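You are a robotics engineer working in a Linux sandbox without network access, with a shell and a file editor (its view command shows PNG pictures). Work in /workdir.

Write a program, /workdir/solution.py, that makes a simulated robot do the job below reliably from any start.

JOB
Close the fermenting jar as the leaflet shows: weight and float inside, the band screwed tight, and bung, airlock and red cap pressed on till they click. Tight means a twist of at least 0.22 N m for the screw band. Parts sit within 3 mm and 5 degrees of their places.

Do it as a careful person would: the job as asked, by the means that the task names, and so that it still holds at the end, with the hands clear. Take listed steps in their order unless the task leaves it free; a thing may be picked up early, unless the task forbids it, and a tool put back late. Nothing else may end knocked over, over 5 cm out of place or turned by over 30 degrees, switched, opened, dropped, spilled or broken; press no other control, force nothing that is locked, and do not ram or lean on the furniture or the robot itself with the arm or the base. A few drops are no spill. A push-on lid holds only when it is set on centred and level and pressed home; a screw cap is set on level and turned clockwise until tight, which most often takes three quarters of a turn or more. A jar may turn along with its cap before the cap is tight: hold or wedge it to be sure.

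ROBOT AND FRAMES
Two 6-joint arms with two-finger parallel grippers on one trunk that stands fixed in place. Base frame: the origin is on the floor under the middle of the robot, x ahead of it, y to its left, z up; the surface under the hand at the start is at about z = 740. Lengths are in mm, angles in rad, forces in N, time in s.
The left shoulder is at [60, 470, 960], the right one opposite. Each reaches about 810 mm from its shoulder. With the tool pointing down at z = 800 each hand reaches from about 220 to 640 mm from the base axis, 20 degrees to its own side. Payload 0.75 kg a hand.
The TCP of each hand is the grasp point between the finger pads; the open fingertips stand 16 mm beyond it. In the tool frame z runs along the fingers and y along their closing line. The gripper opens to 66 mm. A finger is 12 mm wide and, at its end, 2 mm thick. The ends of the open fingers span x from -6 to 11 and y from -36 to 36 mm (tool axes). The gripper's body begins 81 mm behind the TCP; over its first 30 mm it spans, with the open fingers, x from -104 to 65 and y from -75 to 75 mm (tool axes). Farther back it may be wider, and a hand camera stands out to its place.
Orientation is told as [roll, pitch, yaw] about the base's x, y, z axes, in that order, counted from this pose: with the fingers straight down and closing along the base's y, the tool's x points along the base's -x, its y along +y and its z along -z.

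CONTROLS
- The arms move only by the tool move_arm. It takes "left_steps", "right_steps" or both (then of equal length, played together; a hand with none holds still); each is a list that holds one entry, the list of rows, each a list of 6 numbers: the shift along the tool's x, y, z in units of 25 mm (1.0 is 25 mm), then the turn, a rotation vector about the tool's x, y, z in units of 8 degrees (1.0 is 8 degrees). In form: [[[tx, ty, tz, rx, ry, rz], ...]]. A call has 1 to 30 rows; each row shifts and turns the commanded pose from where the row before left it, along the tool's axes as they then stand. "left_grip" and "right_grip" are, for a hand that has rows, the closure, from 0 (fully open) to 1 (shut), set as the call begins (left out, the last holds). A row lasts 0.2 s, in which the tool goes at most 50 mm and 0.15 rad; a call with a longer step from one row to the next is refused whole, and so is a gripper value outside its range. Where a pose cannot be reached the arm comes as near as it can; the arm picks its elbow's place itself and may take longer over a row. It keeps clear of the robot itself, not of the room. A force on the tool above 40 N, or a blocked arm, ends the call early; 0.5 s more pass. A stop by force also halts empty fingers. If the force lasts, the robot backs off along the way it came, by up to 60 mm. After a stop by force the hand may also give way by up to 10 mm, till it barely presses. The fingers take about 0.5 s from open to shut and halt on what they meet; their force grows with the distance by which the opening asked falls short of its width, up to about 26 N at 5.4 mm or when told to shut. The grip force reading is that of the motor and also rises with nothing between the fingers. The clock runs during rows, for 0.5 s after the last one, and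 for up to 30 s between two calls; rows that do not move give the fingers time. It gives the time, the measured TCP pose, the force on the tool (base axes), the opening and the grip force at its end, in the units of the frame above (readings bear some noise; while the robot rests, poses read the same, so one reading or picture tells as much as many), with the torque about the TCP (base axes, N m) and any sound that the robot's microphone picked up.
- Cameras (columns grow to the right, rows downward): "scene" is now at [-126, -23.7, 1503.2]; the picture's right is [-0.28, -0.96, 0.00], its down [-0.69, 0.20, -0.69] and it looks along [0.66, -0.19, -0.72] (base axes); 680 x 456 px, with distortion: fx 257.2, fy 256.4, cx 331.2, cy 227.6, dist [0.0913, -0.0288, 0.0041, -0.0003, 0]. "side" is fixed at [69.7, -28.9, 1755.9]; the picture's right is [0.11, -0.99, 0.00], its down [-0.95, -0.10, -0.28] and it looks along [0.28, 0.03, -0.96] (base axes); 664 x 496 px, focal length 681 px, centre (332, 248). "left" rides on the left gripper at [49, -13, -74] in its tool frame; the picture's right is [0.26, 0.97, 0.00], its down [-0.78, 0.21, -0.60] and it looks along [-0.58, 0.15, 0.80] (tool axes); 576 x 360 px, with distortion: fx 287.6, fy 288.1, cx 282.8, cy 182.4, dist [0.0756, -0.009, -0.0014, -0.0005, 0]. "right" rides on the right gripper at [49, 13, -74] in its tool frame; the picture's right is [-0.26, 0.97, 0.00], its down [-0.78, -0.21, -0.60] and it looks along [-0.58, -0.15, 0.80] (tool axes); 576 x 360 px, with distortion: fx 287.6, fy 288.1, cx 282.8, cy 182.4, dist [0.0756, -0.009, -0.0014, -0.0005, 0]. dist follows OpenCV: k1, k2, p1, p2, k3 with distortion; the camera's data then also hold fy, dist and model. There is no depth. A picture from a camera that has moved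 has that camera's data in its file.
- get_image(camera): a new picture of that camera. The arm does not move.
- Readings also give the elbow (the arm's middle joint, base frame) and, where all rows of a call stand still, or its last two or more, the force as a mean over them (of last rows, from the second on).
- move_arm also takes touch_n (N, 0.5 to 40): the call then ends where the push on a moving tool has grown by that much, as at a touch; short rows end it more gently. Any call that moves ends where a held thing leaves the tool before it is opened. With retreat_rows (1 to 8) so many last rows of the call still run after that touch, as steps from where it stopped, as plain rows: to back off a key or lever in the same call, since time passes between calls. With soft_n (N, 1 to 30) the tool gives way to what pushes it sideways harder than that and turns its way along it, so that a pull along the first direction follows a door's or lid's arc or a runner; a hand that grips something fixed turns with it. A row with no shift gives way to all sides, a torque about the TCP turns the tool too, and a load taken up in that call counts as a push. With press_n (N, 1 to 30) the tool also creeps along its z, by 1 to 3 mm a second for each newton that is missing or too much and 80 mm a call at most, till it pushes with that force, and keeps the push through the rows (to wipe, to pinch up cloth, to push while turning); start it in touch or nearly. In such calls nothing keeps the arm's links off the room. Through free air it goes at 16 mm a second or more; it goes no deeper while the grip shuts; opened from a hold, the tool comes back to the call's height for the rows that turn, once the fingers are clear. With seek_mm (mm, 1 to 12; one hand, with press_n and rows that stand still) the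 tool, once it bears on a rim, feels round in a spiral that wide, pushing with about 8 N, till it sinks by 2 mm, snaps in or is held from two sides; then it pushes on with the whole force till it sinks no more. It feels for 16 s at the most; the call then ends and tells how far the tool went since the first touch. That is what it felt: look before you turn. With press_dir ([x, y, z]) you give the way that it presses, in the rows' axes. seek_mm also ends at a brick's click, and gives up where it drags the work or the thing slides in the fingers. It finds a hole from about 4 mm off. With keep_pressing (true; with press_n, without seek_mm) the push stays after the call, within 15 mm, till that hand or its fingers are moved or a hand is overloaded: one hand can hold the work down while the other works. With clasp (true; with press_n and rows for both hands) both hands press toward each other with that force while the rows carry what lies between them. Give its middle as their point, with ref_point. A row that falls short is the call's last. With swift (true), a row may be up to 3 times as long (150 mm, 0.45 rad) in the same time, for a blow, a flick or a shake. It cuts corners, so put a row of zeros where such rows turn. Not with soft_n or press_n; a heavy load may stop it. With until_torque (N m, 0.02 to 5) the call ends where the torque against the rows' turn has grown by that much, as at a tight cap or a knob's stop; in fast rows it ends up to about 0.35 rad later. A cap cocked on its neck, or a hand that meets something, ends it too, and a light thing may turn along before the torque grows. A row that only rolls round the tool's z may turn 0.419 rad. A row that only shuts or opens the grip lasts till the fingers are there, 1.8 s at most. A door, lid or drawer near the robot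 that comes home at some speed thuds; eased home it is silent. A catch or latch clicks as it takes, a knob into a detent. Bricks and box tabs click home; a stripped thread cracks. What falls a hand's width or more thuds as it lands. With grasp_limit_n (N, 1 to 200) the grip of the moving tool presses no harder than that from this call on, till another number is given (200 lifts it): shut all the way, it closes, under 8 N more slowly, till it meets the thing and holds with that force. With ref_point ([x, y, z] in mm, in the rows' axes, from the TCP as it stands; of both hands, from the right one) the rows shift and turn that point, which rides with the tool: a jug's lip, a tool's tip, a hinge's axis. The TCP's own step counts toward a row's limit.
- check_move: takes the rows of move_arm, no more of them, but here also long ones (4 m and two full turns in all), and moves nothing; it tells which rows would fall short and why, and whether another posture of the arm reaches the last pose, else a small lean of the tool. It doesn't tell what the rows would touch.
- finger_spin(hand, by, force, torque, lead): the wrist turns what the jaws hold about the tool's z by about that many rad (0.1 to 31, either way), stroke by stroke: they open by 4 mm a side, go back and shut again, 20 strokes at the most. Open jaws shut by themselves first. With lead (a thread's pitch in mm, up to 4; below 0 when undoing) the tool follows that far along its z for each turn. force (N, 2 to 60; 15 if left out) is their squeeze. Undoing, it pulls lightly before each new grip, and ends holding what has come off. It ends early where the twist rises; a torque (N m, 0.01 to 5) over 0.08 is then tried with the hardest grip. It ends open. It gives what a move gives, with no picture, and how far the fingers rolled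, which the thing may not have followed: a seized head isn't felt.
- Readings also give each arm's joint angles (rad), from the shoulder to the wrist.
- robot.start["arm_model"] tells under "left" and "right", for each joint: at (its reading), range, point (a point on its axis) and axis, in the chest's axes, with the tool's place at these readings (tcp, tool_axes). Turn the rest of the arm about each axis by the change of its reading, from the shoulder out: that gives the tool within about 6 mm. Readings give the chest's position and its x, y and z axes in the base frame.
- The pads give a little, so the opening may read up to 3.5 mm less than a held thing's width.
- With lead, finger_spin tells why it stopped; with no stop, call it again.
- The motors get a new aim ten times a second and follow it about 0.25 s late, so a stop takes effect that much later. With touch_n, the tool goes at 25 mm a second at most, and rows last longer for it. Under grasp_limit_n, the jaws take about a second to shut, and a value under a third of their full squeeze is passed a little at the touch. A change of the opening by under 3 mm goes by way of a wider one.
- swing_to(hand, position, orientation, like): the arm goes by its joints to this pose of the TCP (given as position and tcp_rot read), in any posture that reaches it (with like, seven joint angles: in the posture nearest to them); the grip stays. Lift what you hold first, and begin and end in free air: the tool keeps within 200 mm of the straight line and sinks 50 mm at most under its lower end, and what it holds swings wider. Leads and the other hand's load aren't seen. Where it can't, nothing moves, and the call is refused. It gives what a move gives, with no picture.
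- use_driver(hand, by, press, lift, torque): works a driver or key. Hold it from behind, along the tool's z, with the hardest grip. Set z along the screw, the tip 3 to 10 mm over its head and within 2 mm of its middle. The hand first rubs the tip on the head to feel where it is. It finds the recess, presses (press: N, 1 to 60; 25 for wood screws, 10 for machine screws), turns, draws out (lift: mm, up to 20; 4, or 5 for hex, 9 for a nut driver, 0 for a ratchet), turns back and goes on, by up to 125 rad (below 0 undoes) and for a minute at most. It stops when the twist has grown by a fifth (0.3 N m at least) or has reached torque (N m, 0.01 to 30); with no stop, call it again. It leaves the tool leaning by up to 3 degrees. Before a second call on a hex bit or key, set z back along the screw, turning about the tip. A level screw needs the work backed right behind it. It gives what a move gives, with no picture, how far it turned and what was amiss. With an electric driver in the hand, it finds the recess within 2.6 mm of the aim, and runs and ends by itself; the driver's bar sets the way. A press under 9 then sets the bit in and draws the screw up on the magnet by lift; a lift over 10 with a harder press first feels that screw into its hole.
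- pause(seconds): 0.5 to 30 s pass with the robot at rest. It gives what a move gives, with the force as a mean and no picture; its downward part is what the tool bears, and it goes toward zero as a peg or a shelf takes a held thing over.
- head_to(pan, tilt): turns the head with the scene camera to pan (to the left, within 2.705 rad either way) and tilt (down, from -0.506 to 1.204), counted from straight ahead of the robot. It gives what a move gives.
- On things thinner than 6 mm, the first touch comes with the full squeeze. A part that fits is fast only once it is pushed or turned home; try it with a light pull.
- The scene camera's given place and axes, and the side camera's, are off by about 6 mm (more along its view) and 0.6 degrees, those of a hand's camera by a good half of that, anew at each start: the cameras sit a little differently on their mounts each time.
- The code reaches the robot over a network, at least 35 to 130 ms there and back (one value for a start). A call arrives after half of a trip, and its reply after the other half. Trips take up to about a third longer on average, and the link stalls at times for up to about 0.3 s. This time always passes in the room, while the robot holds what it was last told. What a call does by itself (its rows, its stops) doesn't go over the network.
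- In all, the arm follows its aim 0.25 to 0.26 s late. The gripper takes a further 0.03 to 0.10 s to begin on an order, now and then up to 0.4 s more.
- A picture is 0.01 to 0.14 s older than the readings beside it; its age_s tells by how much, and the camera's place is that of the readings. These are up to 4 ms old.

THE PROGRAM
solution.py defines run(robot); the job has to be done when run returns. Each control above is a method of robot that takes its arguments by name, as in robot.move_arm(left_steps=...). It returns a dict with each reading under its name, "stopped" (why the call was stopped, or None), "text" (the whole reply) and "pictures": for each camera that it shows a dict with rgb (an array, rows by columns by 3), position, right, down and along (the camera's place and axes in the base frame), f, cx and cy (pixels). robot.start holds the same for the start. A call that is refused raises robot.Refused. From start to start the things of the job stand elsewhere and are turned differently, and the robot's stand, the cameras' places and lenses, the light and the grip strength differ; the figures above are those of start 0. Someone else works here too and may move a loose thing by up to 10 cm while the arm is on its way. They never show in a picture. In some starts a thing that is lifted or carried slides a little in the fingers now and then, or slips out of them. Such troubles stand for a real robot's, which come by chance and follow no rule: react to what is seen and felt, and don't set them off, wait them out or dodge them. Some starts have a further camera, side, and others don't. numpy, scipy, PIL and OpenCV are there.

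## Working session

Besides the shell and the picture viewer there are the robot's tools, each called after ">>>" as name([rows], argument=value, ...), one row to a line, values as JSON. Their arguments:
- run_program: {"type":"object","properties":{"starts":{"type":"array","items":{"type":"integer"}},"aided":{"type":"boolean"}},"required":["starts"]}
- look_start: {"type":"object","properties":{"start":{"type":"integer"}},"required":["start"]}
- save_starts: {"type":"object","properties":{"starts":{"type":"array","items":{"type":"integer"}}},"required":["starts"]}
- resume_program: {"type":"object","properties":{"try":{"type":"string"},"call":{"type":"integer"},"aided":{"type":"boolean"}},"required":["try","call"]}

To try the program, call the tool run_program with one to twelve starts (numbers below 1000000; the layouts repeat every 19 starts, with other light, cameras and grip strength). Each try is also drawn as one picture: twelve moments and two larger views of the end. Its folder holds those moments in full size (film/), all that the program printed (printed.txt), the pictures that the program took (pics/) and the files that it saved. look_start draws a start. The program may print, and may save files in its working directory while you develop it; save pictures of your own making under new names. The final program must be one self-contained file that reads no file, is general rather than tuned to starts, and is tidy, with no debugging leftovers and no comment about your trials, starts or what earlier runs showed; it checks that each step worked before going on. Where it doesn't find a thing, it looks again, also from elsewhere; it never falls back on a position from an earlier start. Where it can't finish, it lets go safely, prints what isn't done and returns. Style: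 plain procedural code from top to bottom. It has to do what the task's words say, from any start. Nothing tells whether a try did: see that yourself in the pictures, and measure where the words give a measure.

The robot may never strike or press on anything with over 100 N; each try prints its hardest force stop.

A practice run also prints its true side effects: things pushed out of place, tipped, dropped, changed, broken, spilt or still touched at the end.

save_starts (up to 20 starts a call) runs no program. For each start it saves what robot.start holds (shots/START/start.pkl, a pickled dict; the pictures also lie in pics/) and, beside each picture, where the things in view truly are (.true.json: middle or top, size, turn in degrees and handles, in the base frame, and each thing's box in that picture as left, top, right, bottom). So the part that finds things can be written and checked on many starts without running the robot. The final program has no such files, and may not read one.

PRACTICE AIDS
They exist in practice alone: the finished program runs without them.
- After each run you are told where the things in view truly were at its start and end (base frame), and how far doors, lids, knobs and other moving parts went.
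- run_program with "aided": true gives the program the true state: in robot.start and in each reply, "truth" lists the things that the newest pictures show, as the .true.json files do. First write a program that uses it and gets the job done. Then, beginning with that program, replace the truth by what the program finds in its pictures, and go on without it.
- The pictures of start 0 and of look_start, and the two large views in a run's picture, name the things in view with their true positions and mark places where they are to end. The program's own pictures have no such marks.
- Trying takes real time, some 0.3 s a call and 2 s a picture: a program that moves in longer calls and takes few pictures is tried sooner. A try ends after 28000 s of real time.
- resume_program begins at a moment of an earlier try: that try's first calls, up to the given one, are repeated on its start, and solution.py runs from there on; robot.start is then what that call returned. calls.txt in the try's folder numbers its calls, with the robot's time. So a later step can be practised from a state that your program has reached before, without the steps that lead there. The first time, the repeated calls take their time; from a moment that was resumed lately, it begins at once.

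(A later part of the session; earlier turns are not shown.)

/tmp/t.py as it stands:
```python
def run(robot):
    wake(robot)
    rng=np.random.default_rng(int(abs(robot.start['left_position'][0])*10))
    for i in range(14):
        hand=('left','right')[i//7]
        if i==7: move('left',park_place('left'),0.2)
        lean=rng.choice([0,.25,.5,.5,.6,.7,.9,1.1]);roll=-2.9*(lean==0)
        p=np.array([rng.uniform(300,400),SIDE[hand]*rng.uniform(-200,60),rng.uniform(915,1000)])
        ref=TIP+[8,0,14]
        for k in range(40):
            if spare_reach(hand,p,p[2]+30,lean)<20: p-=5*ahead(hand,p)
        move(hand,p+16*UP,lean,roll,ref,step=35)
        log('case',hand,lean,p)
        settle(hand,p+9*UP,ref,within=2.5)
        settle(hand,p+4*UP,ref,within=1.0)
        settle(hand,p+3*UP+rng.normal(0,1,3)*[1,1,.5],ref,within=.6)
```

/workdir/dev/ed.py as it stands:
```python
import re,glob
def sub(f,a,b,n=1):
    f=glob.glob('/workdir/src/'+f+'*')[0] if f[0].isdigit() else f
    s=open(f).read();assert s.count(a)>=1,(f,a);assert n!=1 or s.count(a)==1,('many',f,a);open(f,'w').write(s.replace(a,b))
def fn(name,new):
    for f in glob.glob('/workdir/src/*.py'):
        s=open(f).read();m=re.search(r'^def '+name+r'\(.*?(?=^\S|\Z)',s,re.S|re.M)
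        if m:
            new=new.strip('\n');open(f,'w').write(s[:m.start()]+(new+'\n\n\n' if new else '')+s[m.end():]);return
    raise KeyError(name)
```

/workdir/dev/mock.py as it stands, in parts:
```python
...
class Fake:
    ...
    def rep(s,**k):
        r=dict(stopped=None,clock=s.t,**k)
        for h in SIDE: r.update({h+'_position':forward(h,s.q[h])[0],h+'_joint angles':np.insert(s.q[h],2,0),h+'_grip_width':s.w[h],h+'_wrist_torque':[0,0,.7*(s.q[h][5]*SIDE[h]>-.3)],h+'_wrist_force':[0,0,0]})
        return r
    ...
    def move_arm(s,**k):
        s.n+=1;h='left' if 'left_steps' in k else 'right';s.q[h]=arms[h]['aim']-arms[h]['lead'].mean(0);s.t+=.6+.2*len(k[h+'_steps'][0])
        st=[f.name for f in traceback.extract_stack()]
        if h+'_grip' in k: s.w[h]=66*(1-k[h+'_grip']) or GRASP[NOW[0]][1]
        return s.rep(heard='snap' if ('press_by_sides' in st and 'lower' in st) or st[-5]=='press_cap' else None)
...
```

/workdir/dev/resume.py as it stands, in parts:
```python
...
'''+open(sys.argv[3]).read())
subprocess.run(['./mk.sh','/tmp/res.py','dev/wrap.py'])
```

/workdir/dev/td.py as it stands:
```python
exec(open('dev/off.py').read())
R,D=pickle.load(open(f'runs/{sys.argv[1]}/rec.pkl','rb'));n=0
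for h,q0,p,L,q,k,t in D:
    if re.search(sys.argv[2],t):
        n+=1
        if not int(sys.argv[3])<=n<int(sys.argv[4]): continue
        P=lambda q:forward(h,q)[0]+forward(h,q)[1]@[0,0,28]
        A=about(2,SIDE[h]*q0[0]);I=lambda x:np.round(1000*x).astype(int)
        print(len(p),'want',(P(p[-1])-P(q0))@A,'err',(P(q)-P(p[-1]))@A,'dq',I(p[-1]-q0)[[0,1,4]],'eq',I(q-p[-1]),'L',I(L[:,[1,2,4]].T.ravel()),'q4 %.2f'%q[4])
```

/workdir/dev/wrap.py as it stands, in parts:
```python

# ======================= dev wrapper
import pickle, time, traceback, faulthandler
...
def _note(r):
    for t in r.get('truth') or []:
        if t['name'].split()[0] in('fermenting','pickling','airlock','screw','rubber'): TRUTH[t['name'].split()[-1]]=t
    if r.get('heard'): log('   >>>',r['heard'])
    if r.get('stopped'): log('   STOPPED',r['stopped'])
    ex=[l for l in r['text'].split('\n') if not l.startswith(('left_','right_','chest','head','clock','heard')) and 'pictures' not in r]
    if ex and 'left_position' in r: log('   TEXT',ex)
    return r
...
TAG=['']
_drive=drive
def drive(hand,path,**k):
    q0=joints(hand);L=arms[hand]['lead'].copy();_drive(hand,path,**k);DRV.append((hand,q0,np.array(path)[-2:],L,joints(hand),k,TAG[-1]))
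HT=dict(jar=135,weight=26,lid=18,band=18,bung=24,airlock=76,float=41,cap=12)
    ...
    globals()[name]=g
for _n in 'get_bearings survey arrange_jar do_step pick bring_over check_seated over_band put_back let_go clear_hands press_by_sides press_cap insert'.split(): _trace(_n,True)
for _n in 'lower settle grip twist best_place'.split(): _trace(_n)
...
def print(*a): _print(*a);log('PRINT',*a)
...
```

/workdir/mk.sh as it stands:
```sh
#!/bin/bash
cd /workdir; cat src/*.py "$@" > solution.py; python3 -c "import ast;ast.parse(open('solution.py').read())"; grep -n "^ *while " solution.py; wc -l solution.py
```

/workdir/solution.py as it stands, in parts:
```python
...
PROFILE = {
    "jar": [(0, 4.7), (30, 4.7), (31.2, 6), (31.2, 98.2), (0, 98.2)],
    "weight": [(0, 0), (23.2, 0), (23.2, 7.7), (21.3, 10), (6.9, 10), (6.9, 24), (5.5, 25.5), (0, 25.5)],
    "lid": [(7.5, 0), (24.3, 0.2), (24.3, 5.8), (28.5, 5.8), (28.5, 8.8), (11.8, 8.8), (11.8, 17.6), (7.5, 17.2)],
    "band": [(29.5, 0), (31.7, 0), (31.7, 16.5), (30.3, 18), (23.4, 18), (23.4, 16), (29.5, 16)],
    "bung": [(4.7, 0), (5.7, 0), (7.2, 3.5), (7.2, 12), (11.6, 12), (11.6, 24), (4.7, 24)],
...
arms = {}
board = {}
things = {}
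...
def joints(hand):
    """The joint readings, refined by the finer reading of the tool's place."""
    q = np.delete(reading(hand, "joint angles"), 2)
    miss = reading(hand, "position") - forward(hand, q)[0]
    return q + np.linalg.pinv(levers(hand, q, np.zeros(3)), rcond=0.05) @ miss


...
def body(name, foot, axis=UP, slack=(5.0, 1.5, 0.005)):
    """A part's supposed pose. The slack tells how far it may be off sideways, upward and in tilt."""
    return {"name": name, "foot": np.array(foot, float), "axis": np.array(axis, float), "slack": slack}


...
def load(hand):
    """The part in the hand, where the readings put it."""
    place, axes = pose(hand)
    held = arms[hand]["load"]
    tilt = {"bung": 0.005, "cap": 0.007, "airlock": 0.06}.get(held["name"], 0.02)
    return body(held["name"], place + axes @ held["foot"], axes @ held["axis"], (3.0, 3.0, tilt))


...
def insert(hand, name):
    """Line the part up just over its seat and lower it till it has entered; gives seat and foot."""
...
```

```bash
cd /workdir && python3 - <<'E'
exec(open('dev/ed.py').read())
sub('dev/wrap.py','''def drive(hand,path,**k):
    q0=joints(hand);L=arms[hand]['lead'].copy();_drive(hand,path,**k);DRV.append((hand,q0,np.array(path)[-2:],L,joints(hand),k,TAG[-1]))''','''def drive(hand,path,*a,**k):
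    q0=joints(hand);L=arms[hand]['lead'].copy();_drive(hand,path,*a,**k);DRV.append((hand,q0,np.array(path)[1:][-2:],L,joints(hand),k,TAG[-1]))''')
E
cat > dev/dry.py <<'E'
# python3 dev/dry.py S... : dry run of solution.py (with the dev wrapper) on an ideal robot with stubbed vision
import sys,os,glob,json,pickle,traceback,numpy as np
def layout(s):
    T={}
    for f in glob.glob(f'/workdir/shots/{s}/pics/*.true.json')+glob.glob(f'/workdir/shots/{s}/*.true.json'):
        j=json.load(open(f));j=j['things'] if isinstance(j,dict) else j
        for t in j:
            if t['name'].split()[0] in('fermenting','pickling','airlock','screw','rubber'): T[t['name'].split()[-1]]=t
    return T
STUB='''
look=lambda h:{"place":np.zeros(3),"drift":np.zeros(3)}
search=lambda v,p,*a,**k:[dict(x,score=-abs(x["axis"][0])-abs(x["axis"][1])) for x in p]
fit=lambda v,p,*a,**k:[dict(x,match=1) for x in p]
def get_bearings():
    board['pose']=np.array([*T['board']['centre'][:2],np.radians(T['board']['yaw'])])
    for n in PROFILE: things[n]=body(n,[*T[n]['centre'][:2],T[n]['foot_top_z'][0]])
    if 'lost' in globals(): lost.clear()
    exec(os.environ.get('SETUP',''))
def find(views,name,*a,**k): return things[name]
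'''
class Fake:
    class Refused(Exception): pass
    def __init__(s,G,st):
        s.G=G;s.q={h:G['inverse'](h,G['park_place'](h),.2) for h in G['SIDE']};s.w={h:66. for h in s.q};s.n=0;s.t=0;s.start=s.rep(pictures=st['pictures']);s.snapped=set()
    def rep(s,**k):
        r=dict(stopped=None,clock=s.t,text='',**k);G=s.G
        for h in s.q: r.update({h+'_position':G['forward'](h,s.q[h])[0],h+'_joint angles':np.insert(s.q[h],2,0),h+'_grip_width':s.w[h],h+'_wrist_torque':[0,0,.7*(s.q[h][5]*G['SIDE'][h]>-.3)],h+'_wrist_force':[0,0,0]})
        return r
    def head_to(s,**k): return s.rep()
    def pause(s,**k): return s.rep()
    def swing_to(s,hand,like,**k): a=np.delete(like,2);s.q[hand]=2*a-s.G['aim_for'](hand,a);return s.rep()
    def move_arm(s,**k):
        G=s.G;s.n+=1;h='left' if 'left_steps' in k else 'right';a=G['arms'][h]['aim'];q=a.copy()
        for _ in range(3): q=q+a-G['aim_for'](h,q)
        s.q[h]=q;s.t+=.6+.2*len(k[h+'_steps'][0]);assert np.isfinite(k[h+'_steps']).all()
        st=[f.name for f in traceback.extract_stack()]
        if h+'_grip' in k:
            s.w[h]=66*(1-k[h+'_grip'])
            if s.w[h]==0:
                f=sys._getframe()
                for _ in range(20):
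                    if 'name' in f.f_locals and f.f_locals['name'] in G['GRASP']: s.w[h]=G['GRASP'][f.f_locals['name']][1];break
                    f=f.f_back or f
        return s.rep(heard='snap' if ('press_by_sides' in st and 'lower' in st) or ('press_cap' in st and not {'move','nudge'}&set(st)) else None)
src=open('/workdir/solution.py').read();os.makedirs('/tmp/dry',exist_ok=True);os.chdir('/tmp/dry')
a,m,b=src.partition('# ======================= dev wrapper')
for s in map(int,sys.argv[1:]):
    if os.path.exists('log.txt'): os.remove('log.txt')
    G=dict(T=layout(s),os=os);exec(compile(a,'solution.py','exec'),G);exec(STUB,G);exec(m+b,G)
    r=Fake(G,pickle.load(open(f'/workdir/shots/{s}/start.pkl','rb')));G['run'](r);print(s,G['done'][-1:],r.n,int(r.t))
    if m:
        L=open('log.txt').read()
        if 'Traceback' in L: print(L[L.index('Traceback'):][-1200:])
E
./mk.sh /tmp/t.py dev/wrap.py; python3 dev/dry.py 0
```

```text
1427 solution.py
0 [] 55 103
```

>>> run_program(starts=[0,7], aided=true)

```text
start 0: the program ran to its end; ended at 139 s after 84 calls; force stops 0; side effects: none; picture: runs/044_start0/film.png
truly, at the start (base frame, mm): fermenting jar middle [335.0, 107.0, 807.0], turned -3.0 degrees; pickling weight middle [290.0, -25.0, 771.0], turned -90.0 degrees; airlock lid middle [370.0, -25.0, 767.0], turned -90.0 degrees; airlock float middle [285.0, -85.0, 779.0], turned -90.0 degrees; screw band middle [365.0, -110.0, 767.0], turned -90.0 degrees; rubber bung middle [288.0, -264.0, 752.0], turned 42.0 degrees; airlock middle [438.0, 141.0, 778.0], turned -114.0 degrees; airlock cap middle [290.0, -198.0, 764.0], turned -90.0 degrees; airlock parts board middle [330.0, -110.0, 749.0], turned -90.0 degrees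; fermenting jar leaflet middle [638.0, 130.0, 873.0], turned -93.0 degrees
truly, at the end (base frame, mm): fermenting jar middle [335.0, 107.0, 807.0], turned -3.0 degrees; pickling weight middle [290.0, -25.0, 771.0], turned -90.0 degrees; airlock lid middle [370.0, -25.0, 767.0], turned -90.0 degrees; airlock float middle [285.0, -85.0, 779.0], turned -90.0 degrees; screw band middle [365.0, -110.0, 767.0], turned -90.0 degrees; rubber bung middle [288.0, -264.0, 752.0], turned 42.0 degrees; airlock middle [438.0, 141.0, 778.0], turned -114.0 degrees; airlock cap middle [290.0, -198.0, 764.0], turned -90.0 degrees; airlock parts board middle [330.0, -110.0, 749.0], turned -90.0 degrees; fermenting jar leaflet middle [638.0, 130.0, 873.0], turned -93.0 degrees; shipping label middle [445.0, 770.0, 815.0], turned -90.0 degrees

start 7: the program ran to its end; ended at 132 s after 83 calls; force stops 0; side effects: none; picture: runs/044_start7/film.png
truly, at the start (base frame, mm): fermenting jar middle [467.0, 195.0, 807.0], turned 45.0 degrees; pickling weight middle [331.0, 37.0, 771.0], turned -81.0 degrees; airlock lid middle [410.0, 49.0, 767.0], turned -81.0 degrees; airlock float middle [335.0, -23.0, 779.0], turned -81.0 degrees; screw band middle [418.0, -36.0, 767.0], turned -81.0 degrees; rubber bung middle [533.0, 23.0, 752.0], turned -142.0 degrees; airlock middle [559.0, -243.0, 778.0], turned 170.0 degrees; airlock cap middle [357.0, -134.0, 764.0], turned -81.0 degrees; airlock parts board middle [383.0, -41.0, 749.0], turned -81.0 degrees; fermenting jar leaflet middle [680.0, 204.0, 873.0], turned -85.0 degrees
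truly, at the end (base frame, mm): fermenting jar middle [467.0, 195.0, 807.0], turned 45.0 degrees; pickling weight middle [331.0, 37.0, 771.0], turned -81.0 degrees; airlock lid middle [410.0, 49.0, 767.0], turned -81.0 degrees; airlock float middle [335.0, -23.0, 779.0], turned -81.0 degrees; screw band middle [418.0, -36.0, 767.0], turned -81.0 degrees; rubber bung middle [533.0, 23.0, 752.0], turned -142.0 degrees; airlock middle [559.0, -243.0, 778.0], turned 170.0 degrees; airlock cap middle [357.0, -134.0, 764.0], turned -81.0 degrees; airlock parts board middle [383.0, -41.0, 749.0], turned -81.0 degrees
```

```bash
cd /workdir; for s in 0 7; do sed -E 's/ +settle [a-z]+ -> //; s/True//; s/False/!/' runs/044_start$s/log.txt | tr '\n' ' ' | sed 's/case/\n/g'; done
```

```text
 left 0.5 [304.5  67.7 971.4]  [1]  [1]  [5] 
 left 0.5 [333.3  27.9 977.2]  [1]  [4]  [2] 
 left 0.9 [369.2  26.8 993.5]  [1]  [1]  [3] 
 left 0.0 [319.3  34.8 969.1]  [1]  [1]  [6] 
 left 0.0 [312.7   9.2 931.4]  [1]  [1]  [1] 
 left 0.0 [338.5  28.8 941.5]  [0]  [1]  [1] 
 left 0.9 [345.6 106.  941.3]  [1]  [1]  [3] 
 right 1.1 [376.4 -10.4 920.6]  [1]  [1]  [6] 
 right 0.0 [392.7 -99.4 990.5]  [1]  [1]  [2] 
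 right 1.1 [ 362.9 -174.   970. ]  [1]  [1]  [0] 
 right 0.5 [ 315.4 -133.3  933.4]  [1]  [1]  [0] 
 right 0.7 [364.4 -56.5 978.2]  [1]  [1]  [4] 
 right 1.1 [ 337.3 -125.4  972.8]  [1]  [2]  [1] 
 right 0.9 [ 390.9 -168.7  944.5]  [1]  [1]  [0] END 139 real 167 
 left 0.5 [336.1  -2.7 947.3]  [1]  [1]  [0] 
 left 0.6 [347.5 113.1 936.3]  [1]  [1]  [2] 
 left 0.7 [397.6 -58.7 915.7]  [1]  [1]  [2] 
 left 0.9 [386.2  76.4 963.6]  [1]  [1]  [3] 
 left 0.9 [341.8  87.6 923. ]  [1]  [1]  [4] 
 left 0.7 [365.1 193.4 917. ]  [1]  [2]  [1] 
 left 0.25 [314.9  41.2 988.3]  [1]  [1]  [4] 
 right 0.5 [336.6  24.5 987.8]  [1]  [1]  [1] 
 right 1.1 [368.1  44.4 926.9]  [1]  [1]  [1] 
 right 0.7 [ 361.2 -176.5  920.6]  [1]  [1]  [5] 
 right 0.5 [ 386.8 -161.2  956.3]  [1]  [1]  [1] 
 right 0.5 [353.6 -94.2 939. ]  [1]  [1]  [7] 
 right 0.7 [343.1   8.4 974.9]  [1]  [1]  [2] 
 right 0.0 [ 338.3 -154.6  968.2]  [1]  [1]  [4] END 132 real 154 
```

```bash
cd /workdir && python3 dev/td.py 044_start0 '' 1 32 | cut -c1-130; echo; python3 dev/td.py 044_start7 '' 52 74 | cut -c1-130
```

```text
2 want [  24.9 -370.2  -33.3] err [-1.8  0.5 -1.2] dq [ 880  461 -487] eq [ 2 -2  4  0  2 -2] L [0 0 0 0 0 0] q4 0.87
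1 want [ 1.7  1.1 -6. ] err [ 0.9  1.  -0.3] dq [-2 14 -6] eq [-2  2  0  0 -4  2] L [ 1  1 -2 -1 -1  0] q4 0.86
1 want [-0.8 -1.  -4.8] err [0.  0.6 0.6] dq [2 9 5] eq [-2 -1  0  2  0 -5] L [ 0  0 -2 -1  1  0] q4 0.86
1 want [ 0.1  1.3 -2. ] err [ 0.3 -0.8  1.2] dq [-2  4  0] eq [ 2 -2  0  0 -2 -2] L [ 0  1 -2 -1  1  0] q4 0.86
1 want [-0.2  0.8 -1.1] err [-1.2  0.7 -3.6] dq [-2  2  1] eq [-2  6  0  2  7 -5] L [ 1  2 -2 -1  1  0] q4 0.87
1 want [ 1.2 -0.7  3.6] err [ 0.3 -1.2  0.4] dq [ 2 -6 -6] eq [ 4  0 -1 -3 -1  3] L [-1 -2 -2 -1 -1 -2] q4 0.86
1 want [-0.4  1.2 -0.2] err [0.2 0.9 0.4] dq [-4  0  2] eq [-1 -1  0 -2 -1 -3] L [-1 -2 -2 -1 -1 -2] q4 0.86
1 want [-0.  -0.9  0. ] err [-0.   0.5  0.2] dq [1 0 0] eq [ 0 -1  0 -2  0 -2] L [-1 -2 -2 -1  0 -2] q4 0.86
2 want [48.4  1.5 18.5] err [-0.3  0.7  2. ] dq [ -3 133  76] eq [ 0 -3 -1 -3  2  0] L [-1 -2 -2 -1  0 -2] q4 0.94
1 want [ 0.7 -0.7 -9. ] err [-0.3  0.1  0.5] dq [ 0 17  0] eq [ 1 -1  1 -3  0  2] L [ 0  0 -2 -1 -1 -2] q4 0.94
1 want [ 0.3  0.  -5.6] err [ 0.8 -0.2 -0. ] dq [-1 11  0] eq [ 1  1 -1 -2 -3  3] L [ 1  1 -2 -1 -1 -2] q4 0.94
1 want [-1.  -0.  -0.5] err [1.  0.  0.6] dq [-1  0  5] eq [ 1  0 -1 -2 -4  3] L [ 0  0 -2 -1 -1 -2] q4 0.94
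1 want [-1.  -0.  -0.5] err [1.  0.  0.5] dq [-1  0  5] eq [ 1  0  0 -2 -5  3] L [ 0  0 -2 -1  0 -1] q4 0.94
1 want [-1.  -0.  -0.5] err [-0.6 -0.8 -0.1] dq [-1  0  5] eq [ 2 -1  0 -2  2 -3] L [ 0  0 -2 -1  1  1] q4 0.95
1 want [-1.4  2.  -0.7] err [-0.1 -1.3  0.1] dq [-4  0  7] eq [3 0 0 0 1 0] L [ 0  0 -2 -1  1  0] q4 0.96
1 want [-0.   1.3  0. ] err [0.1 0.4 0.2] dq [-3  0  0] eq [-1  0  0  2 -1 -5] L [ 0  0 -2 -1  1  0] q4 0.95
2 want [17.8 28.8 32.7] err [-0.2 -1.3  0.8] dq [ -52 -163 -596] eq [ 2 -3  3  0 -4 -2] L [ 0  0 -2 -1  1  0] q4 0.35
1 want [ 0.4  1.3 -7.9] err [-0.3 -0.7  0.7] dq [-2 14  3] eq [ 2 -2  0 -3  1  5] L [ 2  1 -3 -3  2  1] q4 0.36
1 want [ 0.5  0.7 -5.6] err [ 0.1 -0.6 -0.8] dq [-2 10  0] eq [  0   2   0   9   0 -12] L [ 3  2 -3 -3  2  0] q4 0.36
1 want [-0.2  0.8 -0.3] err [0.1 1.3 0. ] dq [0 0 2] eq [-2  0  0 -2  0  5] L [ 2  1 -3 -3  2  0] q4 0.36
1 want [-0.  -1.3  0. ] err [ 0.3 -0.5  0.2] dq [2 0 0] eq [ 2  0 -1 -9  0 12] L [ 2  1 -3 -3  2  0] q4 0.36
1 want [-0.3  0.5 -0.4] err [0.2 0.6 0.5] dq [-2  0  2] eq [-1  0  0 -2 -2  5] L [ 2  1 -3 -3  2  0] q4 0.36
2 want [-54.  -33.3 -20.9] err [ 0.9  0.6 -0. ] dq [  67  396 1275] eq [-1  1 -1  0 -3 -3] L [ 2  1 -3 -3  2  1] q4 1.63
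1 want [-0.8 -0.7 -6.8] err [ 0.1 -0.6 -2.3] dq [ 1 14  5] eq [ 1  6 -2  0  2 -1] L [ 2  1 -2 -2  3  2] q4 1.64
1 want [ 0.1  0.6 -2.6] err [ 0.6 -0.4  1. ] dq [-1  5  0] eq [ 1 -2  1  0 -3 -1] L [ 0 -3 -2 -2  3  2] q4 1.64
1 want [-0.3 -1.  -1.7] err [0.4 0.8 1.8] dq [2 3 1] eq [-2 -2 -2  0  0 -1] L [ 1 -1 -2 -2  3  2] q4 1.64
1 want [-0.4 -0.8 -1.7] err [ 0.4 -0.3  1.4] dq [2 4 2] eq [ 1 -3  0  0 -2  1] L [ 1  0 -2 -2  3  2] q4 1.64
1 want [-0.4  0.  -1.4] err [ 1.2  0.2 -3.8] dq [0 3 2] eq [ 0  8  0  0 -5  1] L [ 2  2 -2 -2  3  2] q4 1.63
1 want [-1.2  0.   3.8] err [ 0.5 -0.1 -2.9] dq [ 0 -8  5] eq [ 0  7 -2  0  0  1] L [ 0 -3 -2 -2  4  4] q4 1.64
1 want [-0.5  0.   2.9] err [ 0.5 -0.   3.9] dq [ 0 -6  2] eq [ 0 -7 -1  0 -1  1] L [-5 -6 -2 -2  4  4] q4 1.64
1 want [-0.5  0.  -3.9] err [0.  0.1 0. ] dq [0 8 3] eq [0 0 0 0 0 1] L [ 0 -3 -2 -2  4  5] q4 1.64

1 want [-1.1 -0.  -0.9] err [-1.3  0.3 -1. ] dq [3 0 6] eq [ -1   0   0   9   6 -10] L [-2 -2  1  3  1  1] q4 0.37
1 want [ 1.3 -0.3  1. ] err [-0.5 -1.3 -0.6] dq [ 1  0 -7] eq [-1  1 -1 -9  4  5] L [-2 -2  1  3 -1 -1] q4 0.37
1 want [0.5 1.3 0.4] err [ 0.6 -0.4  0.6] dq [ 1  0 -3] eq [-1  0  0  2 -4 -2] L [-2 -2  1  3 -2 -2] q4 0.36
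1 want [-0.6  0.4 -0.5] err [ 0.5 -0.   0.5] dq [1 0 3] eq [ 0  0  0  0 -3  0] L [-2 -2  1  3 -1 -1] q4 0.36
2 want [30.7 -7.2 46.5] err [-1.6  1.  -0.5] dq [-16 108 439] eq [ 2 -3  5  0  1 -2] L [-2 -2  1  3  0  0] q4 0.80
1 want [ 1.7 -0.9 -6.6] err [0.8 0.1 1.4] dq [-2 16 -7] eq [ 0 -2  0  0 -4  0] L [-1  1 -1  1 -1  0] q4 0.79
1 want [-0.7  0.  -6.5] err [-0.3  0.4 -1.8] dq [ 0 13  4] eq [ 0  4 -1  2  3  0] L [ 0  2 -1  1  1  0] q4 0.80
1 want [-1.8  0.   0.6] err [ 0.2 -0.2 -0.6] dq [ 1 -3  9] eq [-1  1  0  0 -1  0] L [-1 -1 -1  1  1 -1] q4 0.81
2 want [23.5 72.8 -3.3] err [ 0.1  1.  -0.1] dq [150  76 -37] eq [ 1  2 -4  2  5  0] L [-2 -1 -1  1  1  0] q4 0.77
1 want [-0.  -1.  -7.1] err [ 0.7 -0.1  1.4] dq [-1 15  0] eq [ 0 -2 -1  0 -3  3] L [-3 -3  1  3 -1 -1] q4 0.77
1 want [-0.7  0.  -6.5] err [-0.5 -0.3  1.2] dq [ 0 13  3] eq [ 0 -3  1 -2  2  2] L [-3 -2  1  3 -1 -1] q4 0.78
1 want [ 0.8 -0.9 -1.4] err [-0.9 -0.8 -0.5] dq [-2  4 -4] eq [-1  0 -1 -2  6 -3] L [-1  1  1  3 -1 -2] q4 0.78
1 want [0.9 0.8 0.5] err [-0.9 -0.2 -0.4] dq [ 1  0 -5] eq [-1  0  0  3  5 -5] L [-2  0  1  3 -4 -3] q4 0.78
1 want [ 0.9 -0.   0.4] err [1.5 0.2 0.7] dq [ 1  0 -4] eq [-1  0  1  5 -8 -7] L [-2  0  1  3 -5 -4] q4 0.76
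1 want [-1.5 -0.  -0.8] err [1.2 0.1 0.7] dq [2 0 7] eq [-1  0  0  5 -6 -7] L [-2  0  1  3 -2 -2] q4 0.77
1 want [-1.2 -0.  -0.6] err [1.  0.  0.5] dq [2 0 6] eq [-1  0  0  5 -6 -7] L [-2  0  1  3 -1  0] q4 0.77
1 want [-1.  -0.  -0.5] err [-1.   0.2 -0.3] dq [2 0 5] eq [-1  0 -1  5  6 -9] L [-2  0  1  3  0  2] q4 0.78
1 want [ 1.  -0.   0.5] err [-0.3 -0.3 -0.4] dq [ 2  0 -5] eq [-1  0  0  2  1  2] L [-2  0  1  3 -1  0] q4 0.77
2 want [72.  74.2 50.4] err [-1.4 -0.1 -1. ] dq [ 132   87 -120] eq [ 0 -2  5  2  1  2] L [-2  0  1  3 -1  0] q4 0.65
1 want [ 1.5  0.1 -6.1] err [ 0.3 -0.1 -0.7] dq [ 1 12 -6] eq [ 0  2 -1  0  0  0] L [-1  2 -2  1 -2  0] q4 0.65
1 want [-0.2 -0.  -4.4] err [-0.4  0.6 -1.7] dq [0 7 2] eq [ 0  2  0  3  2 -3] L [-1  1 -2  1 -2  0] q4 0.65
1 want [-1.   0.5  0.5] err [ 0.  -1.1  0.5] dq [ 2 -2  5] eq [-2 -1  0  2 -1 -2] L [-2 -1 -2  1 -2 -1] q4 0.66
```

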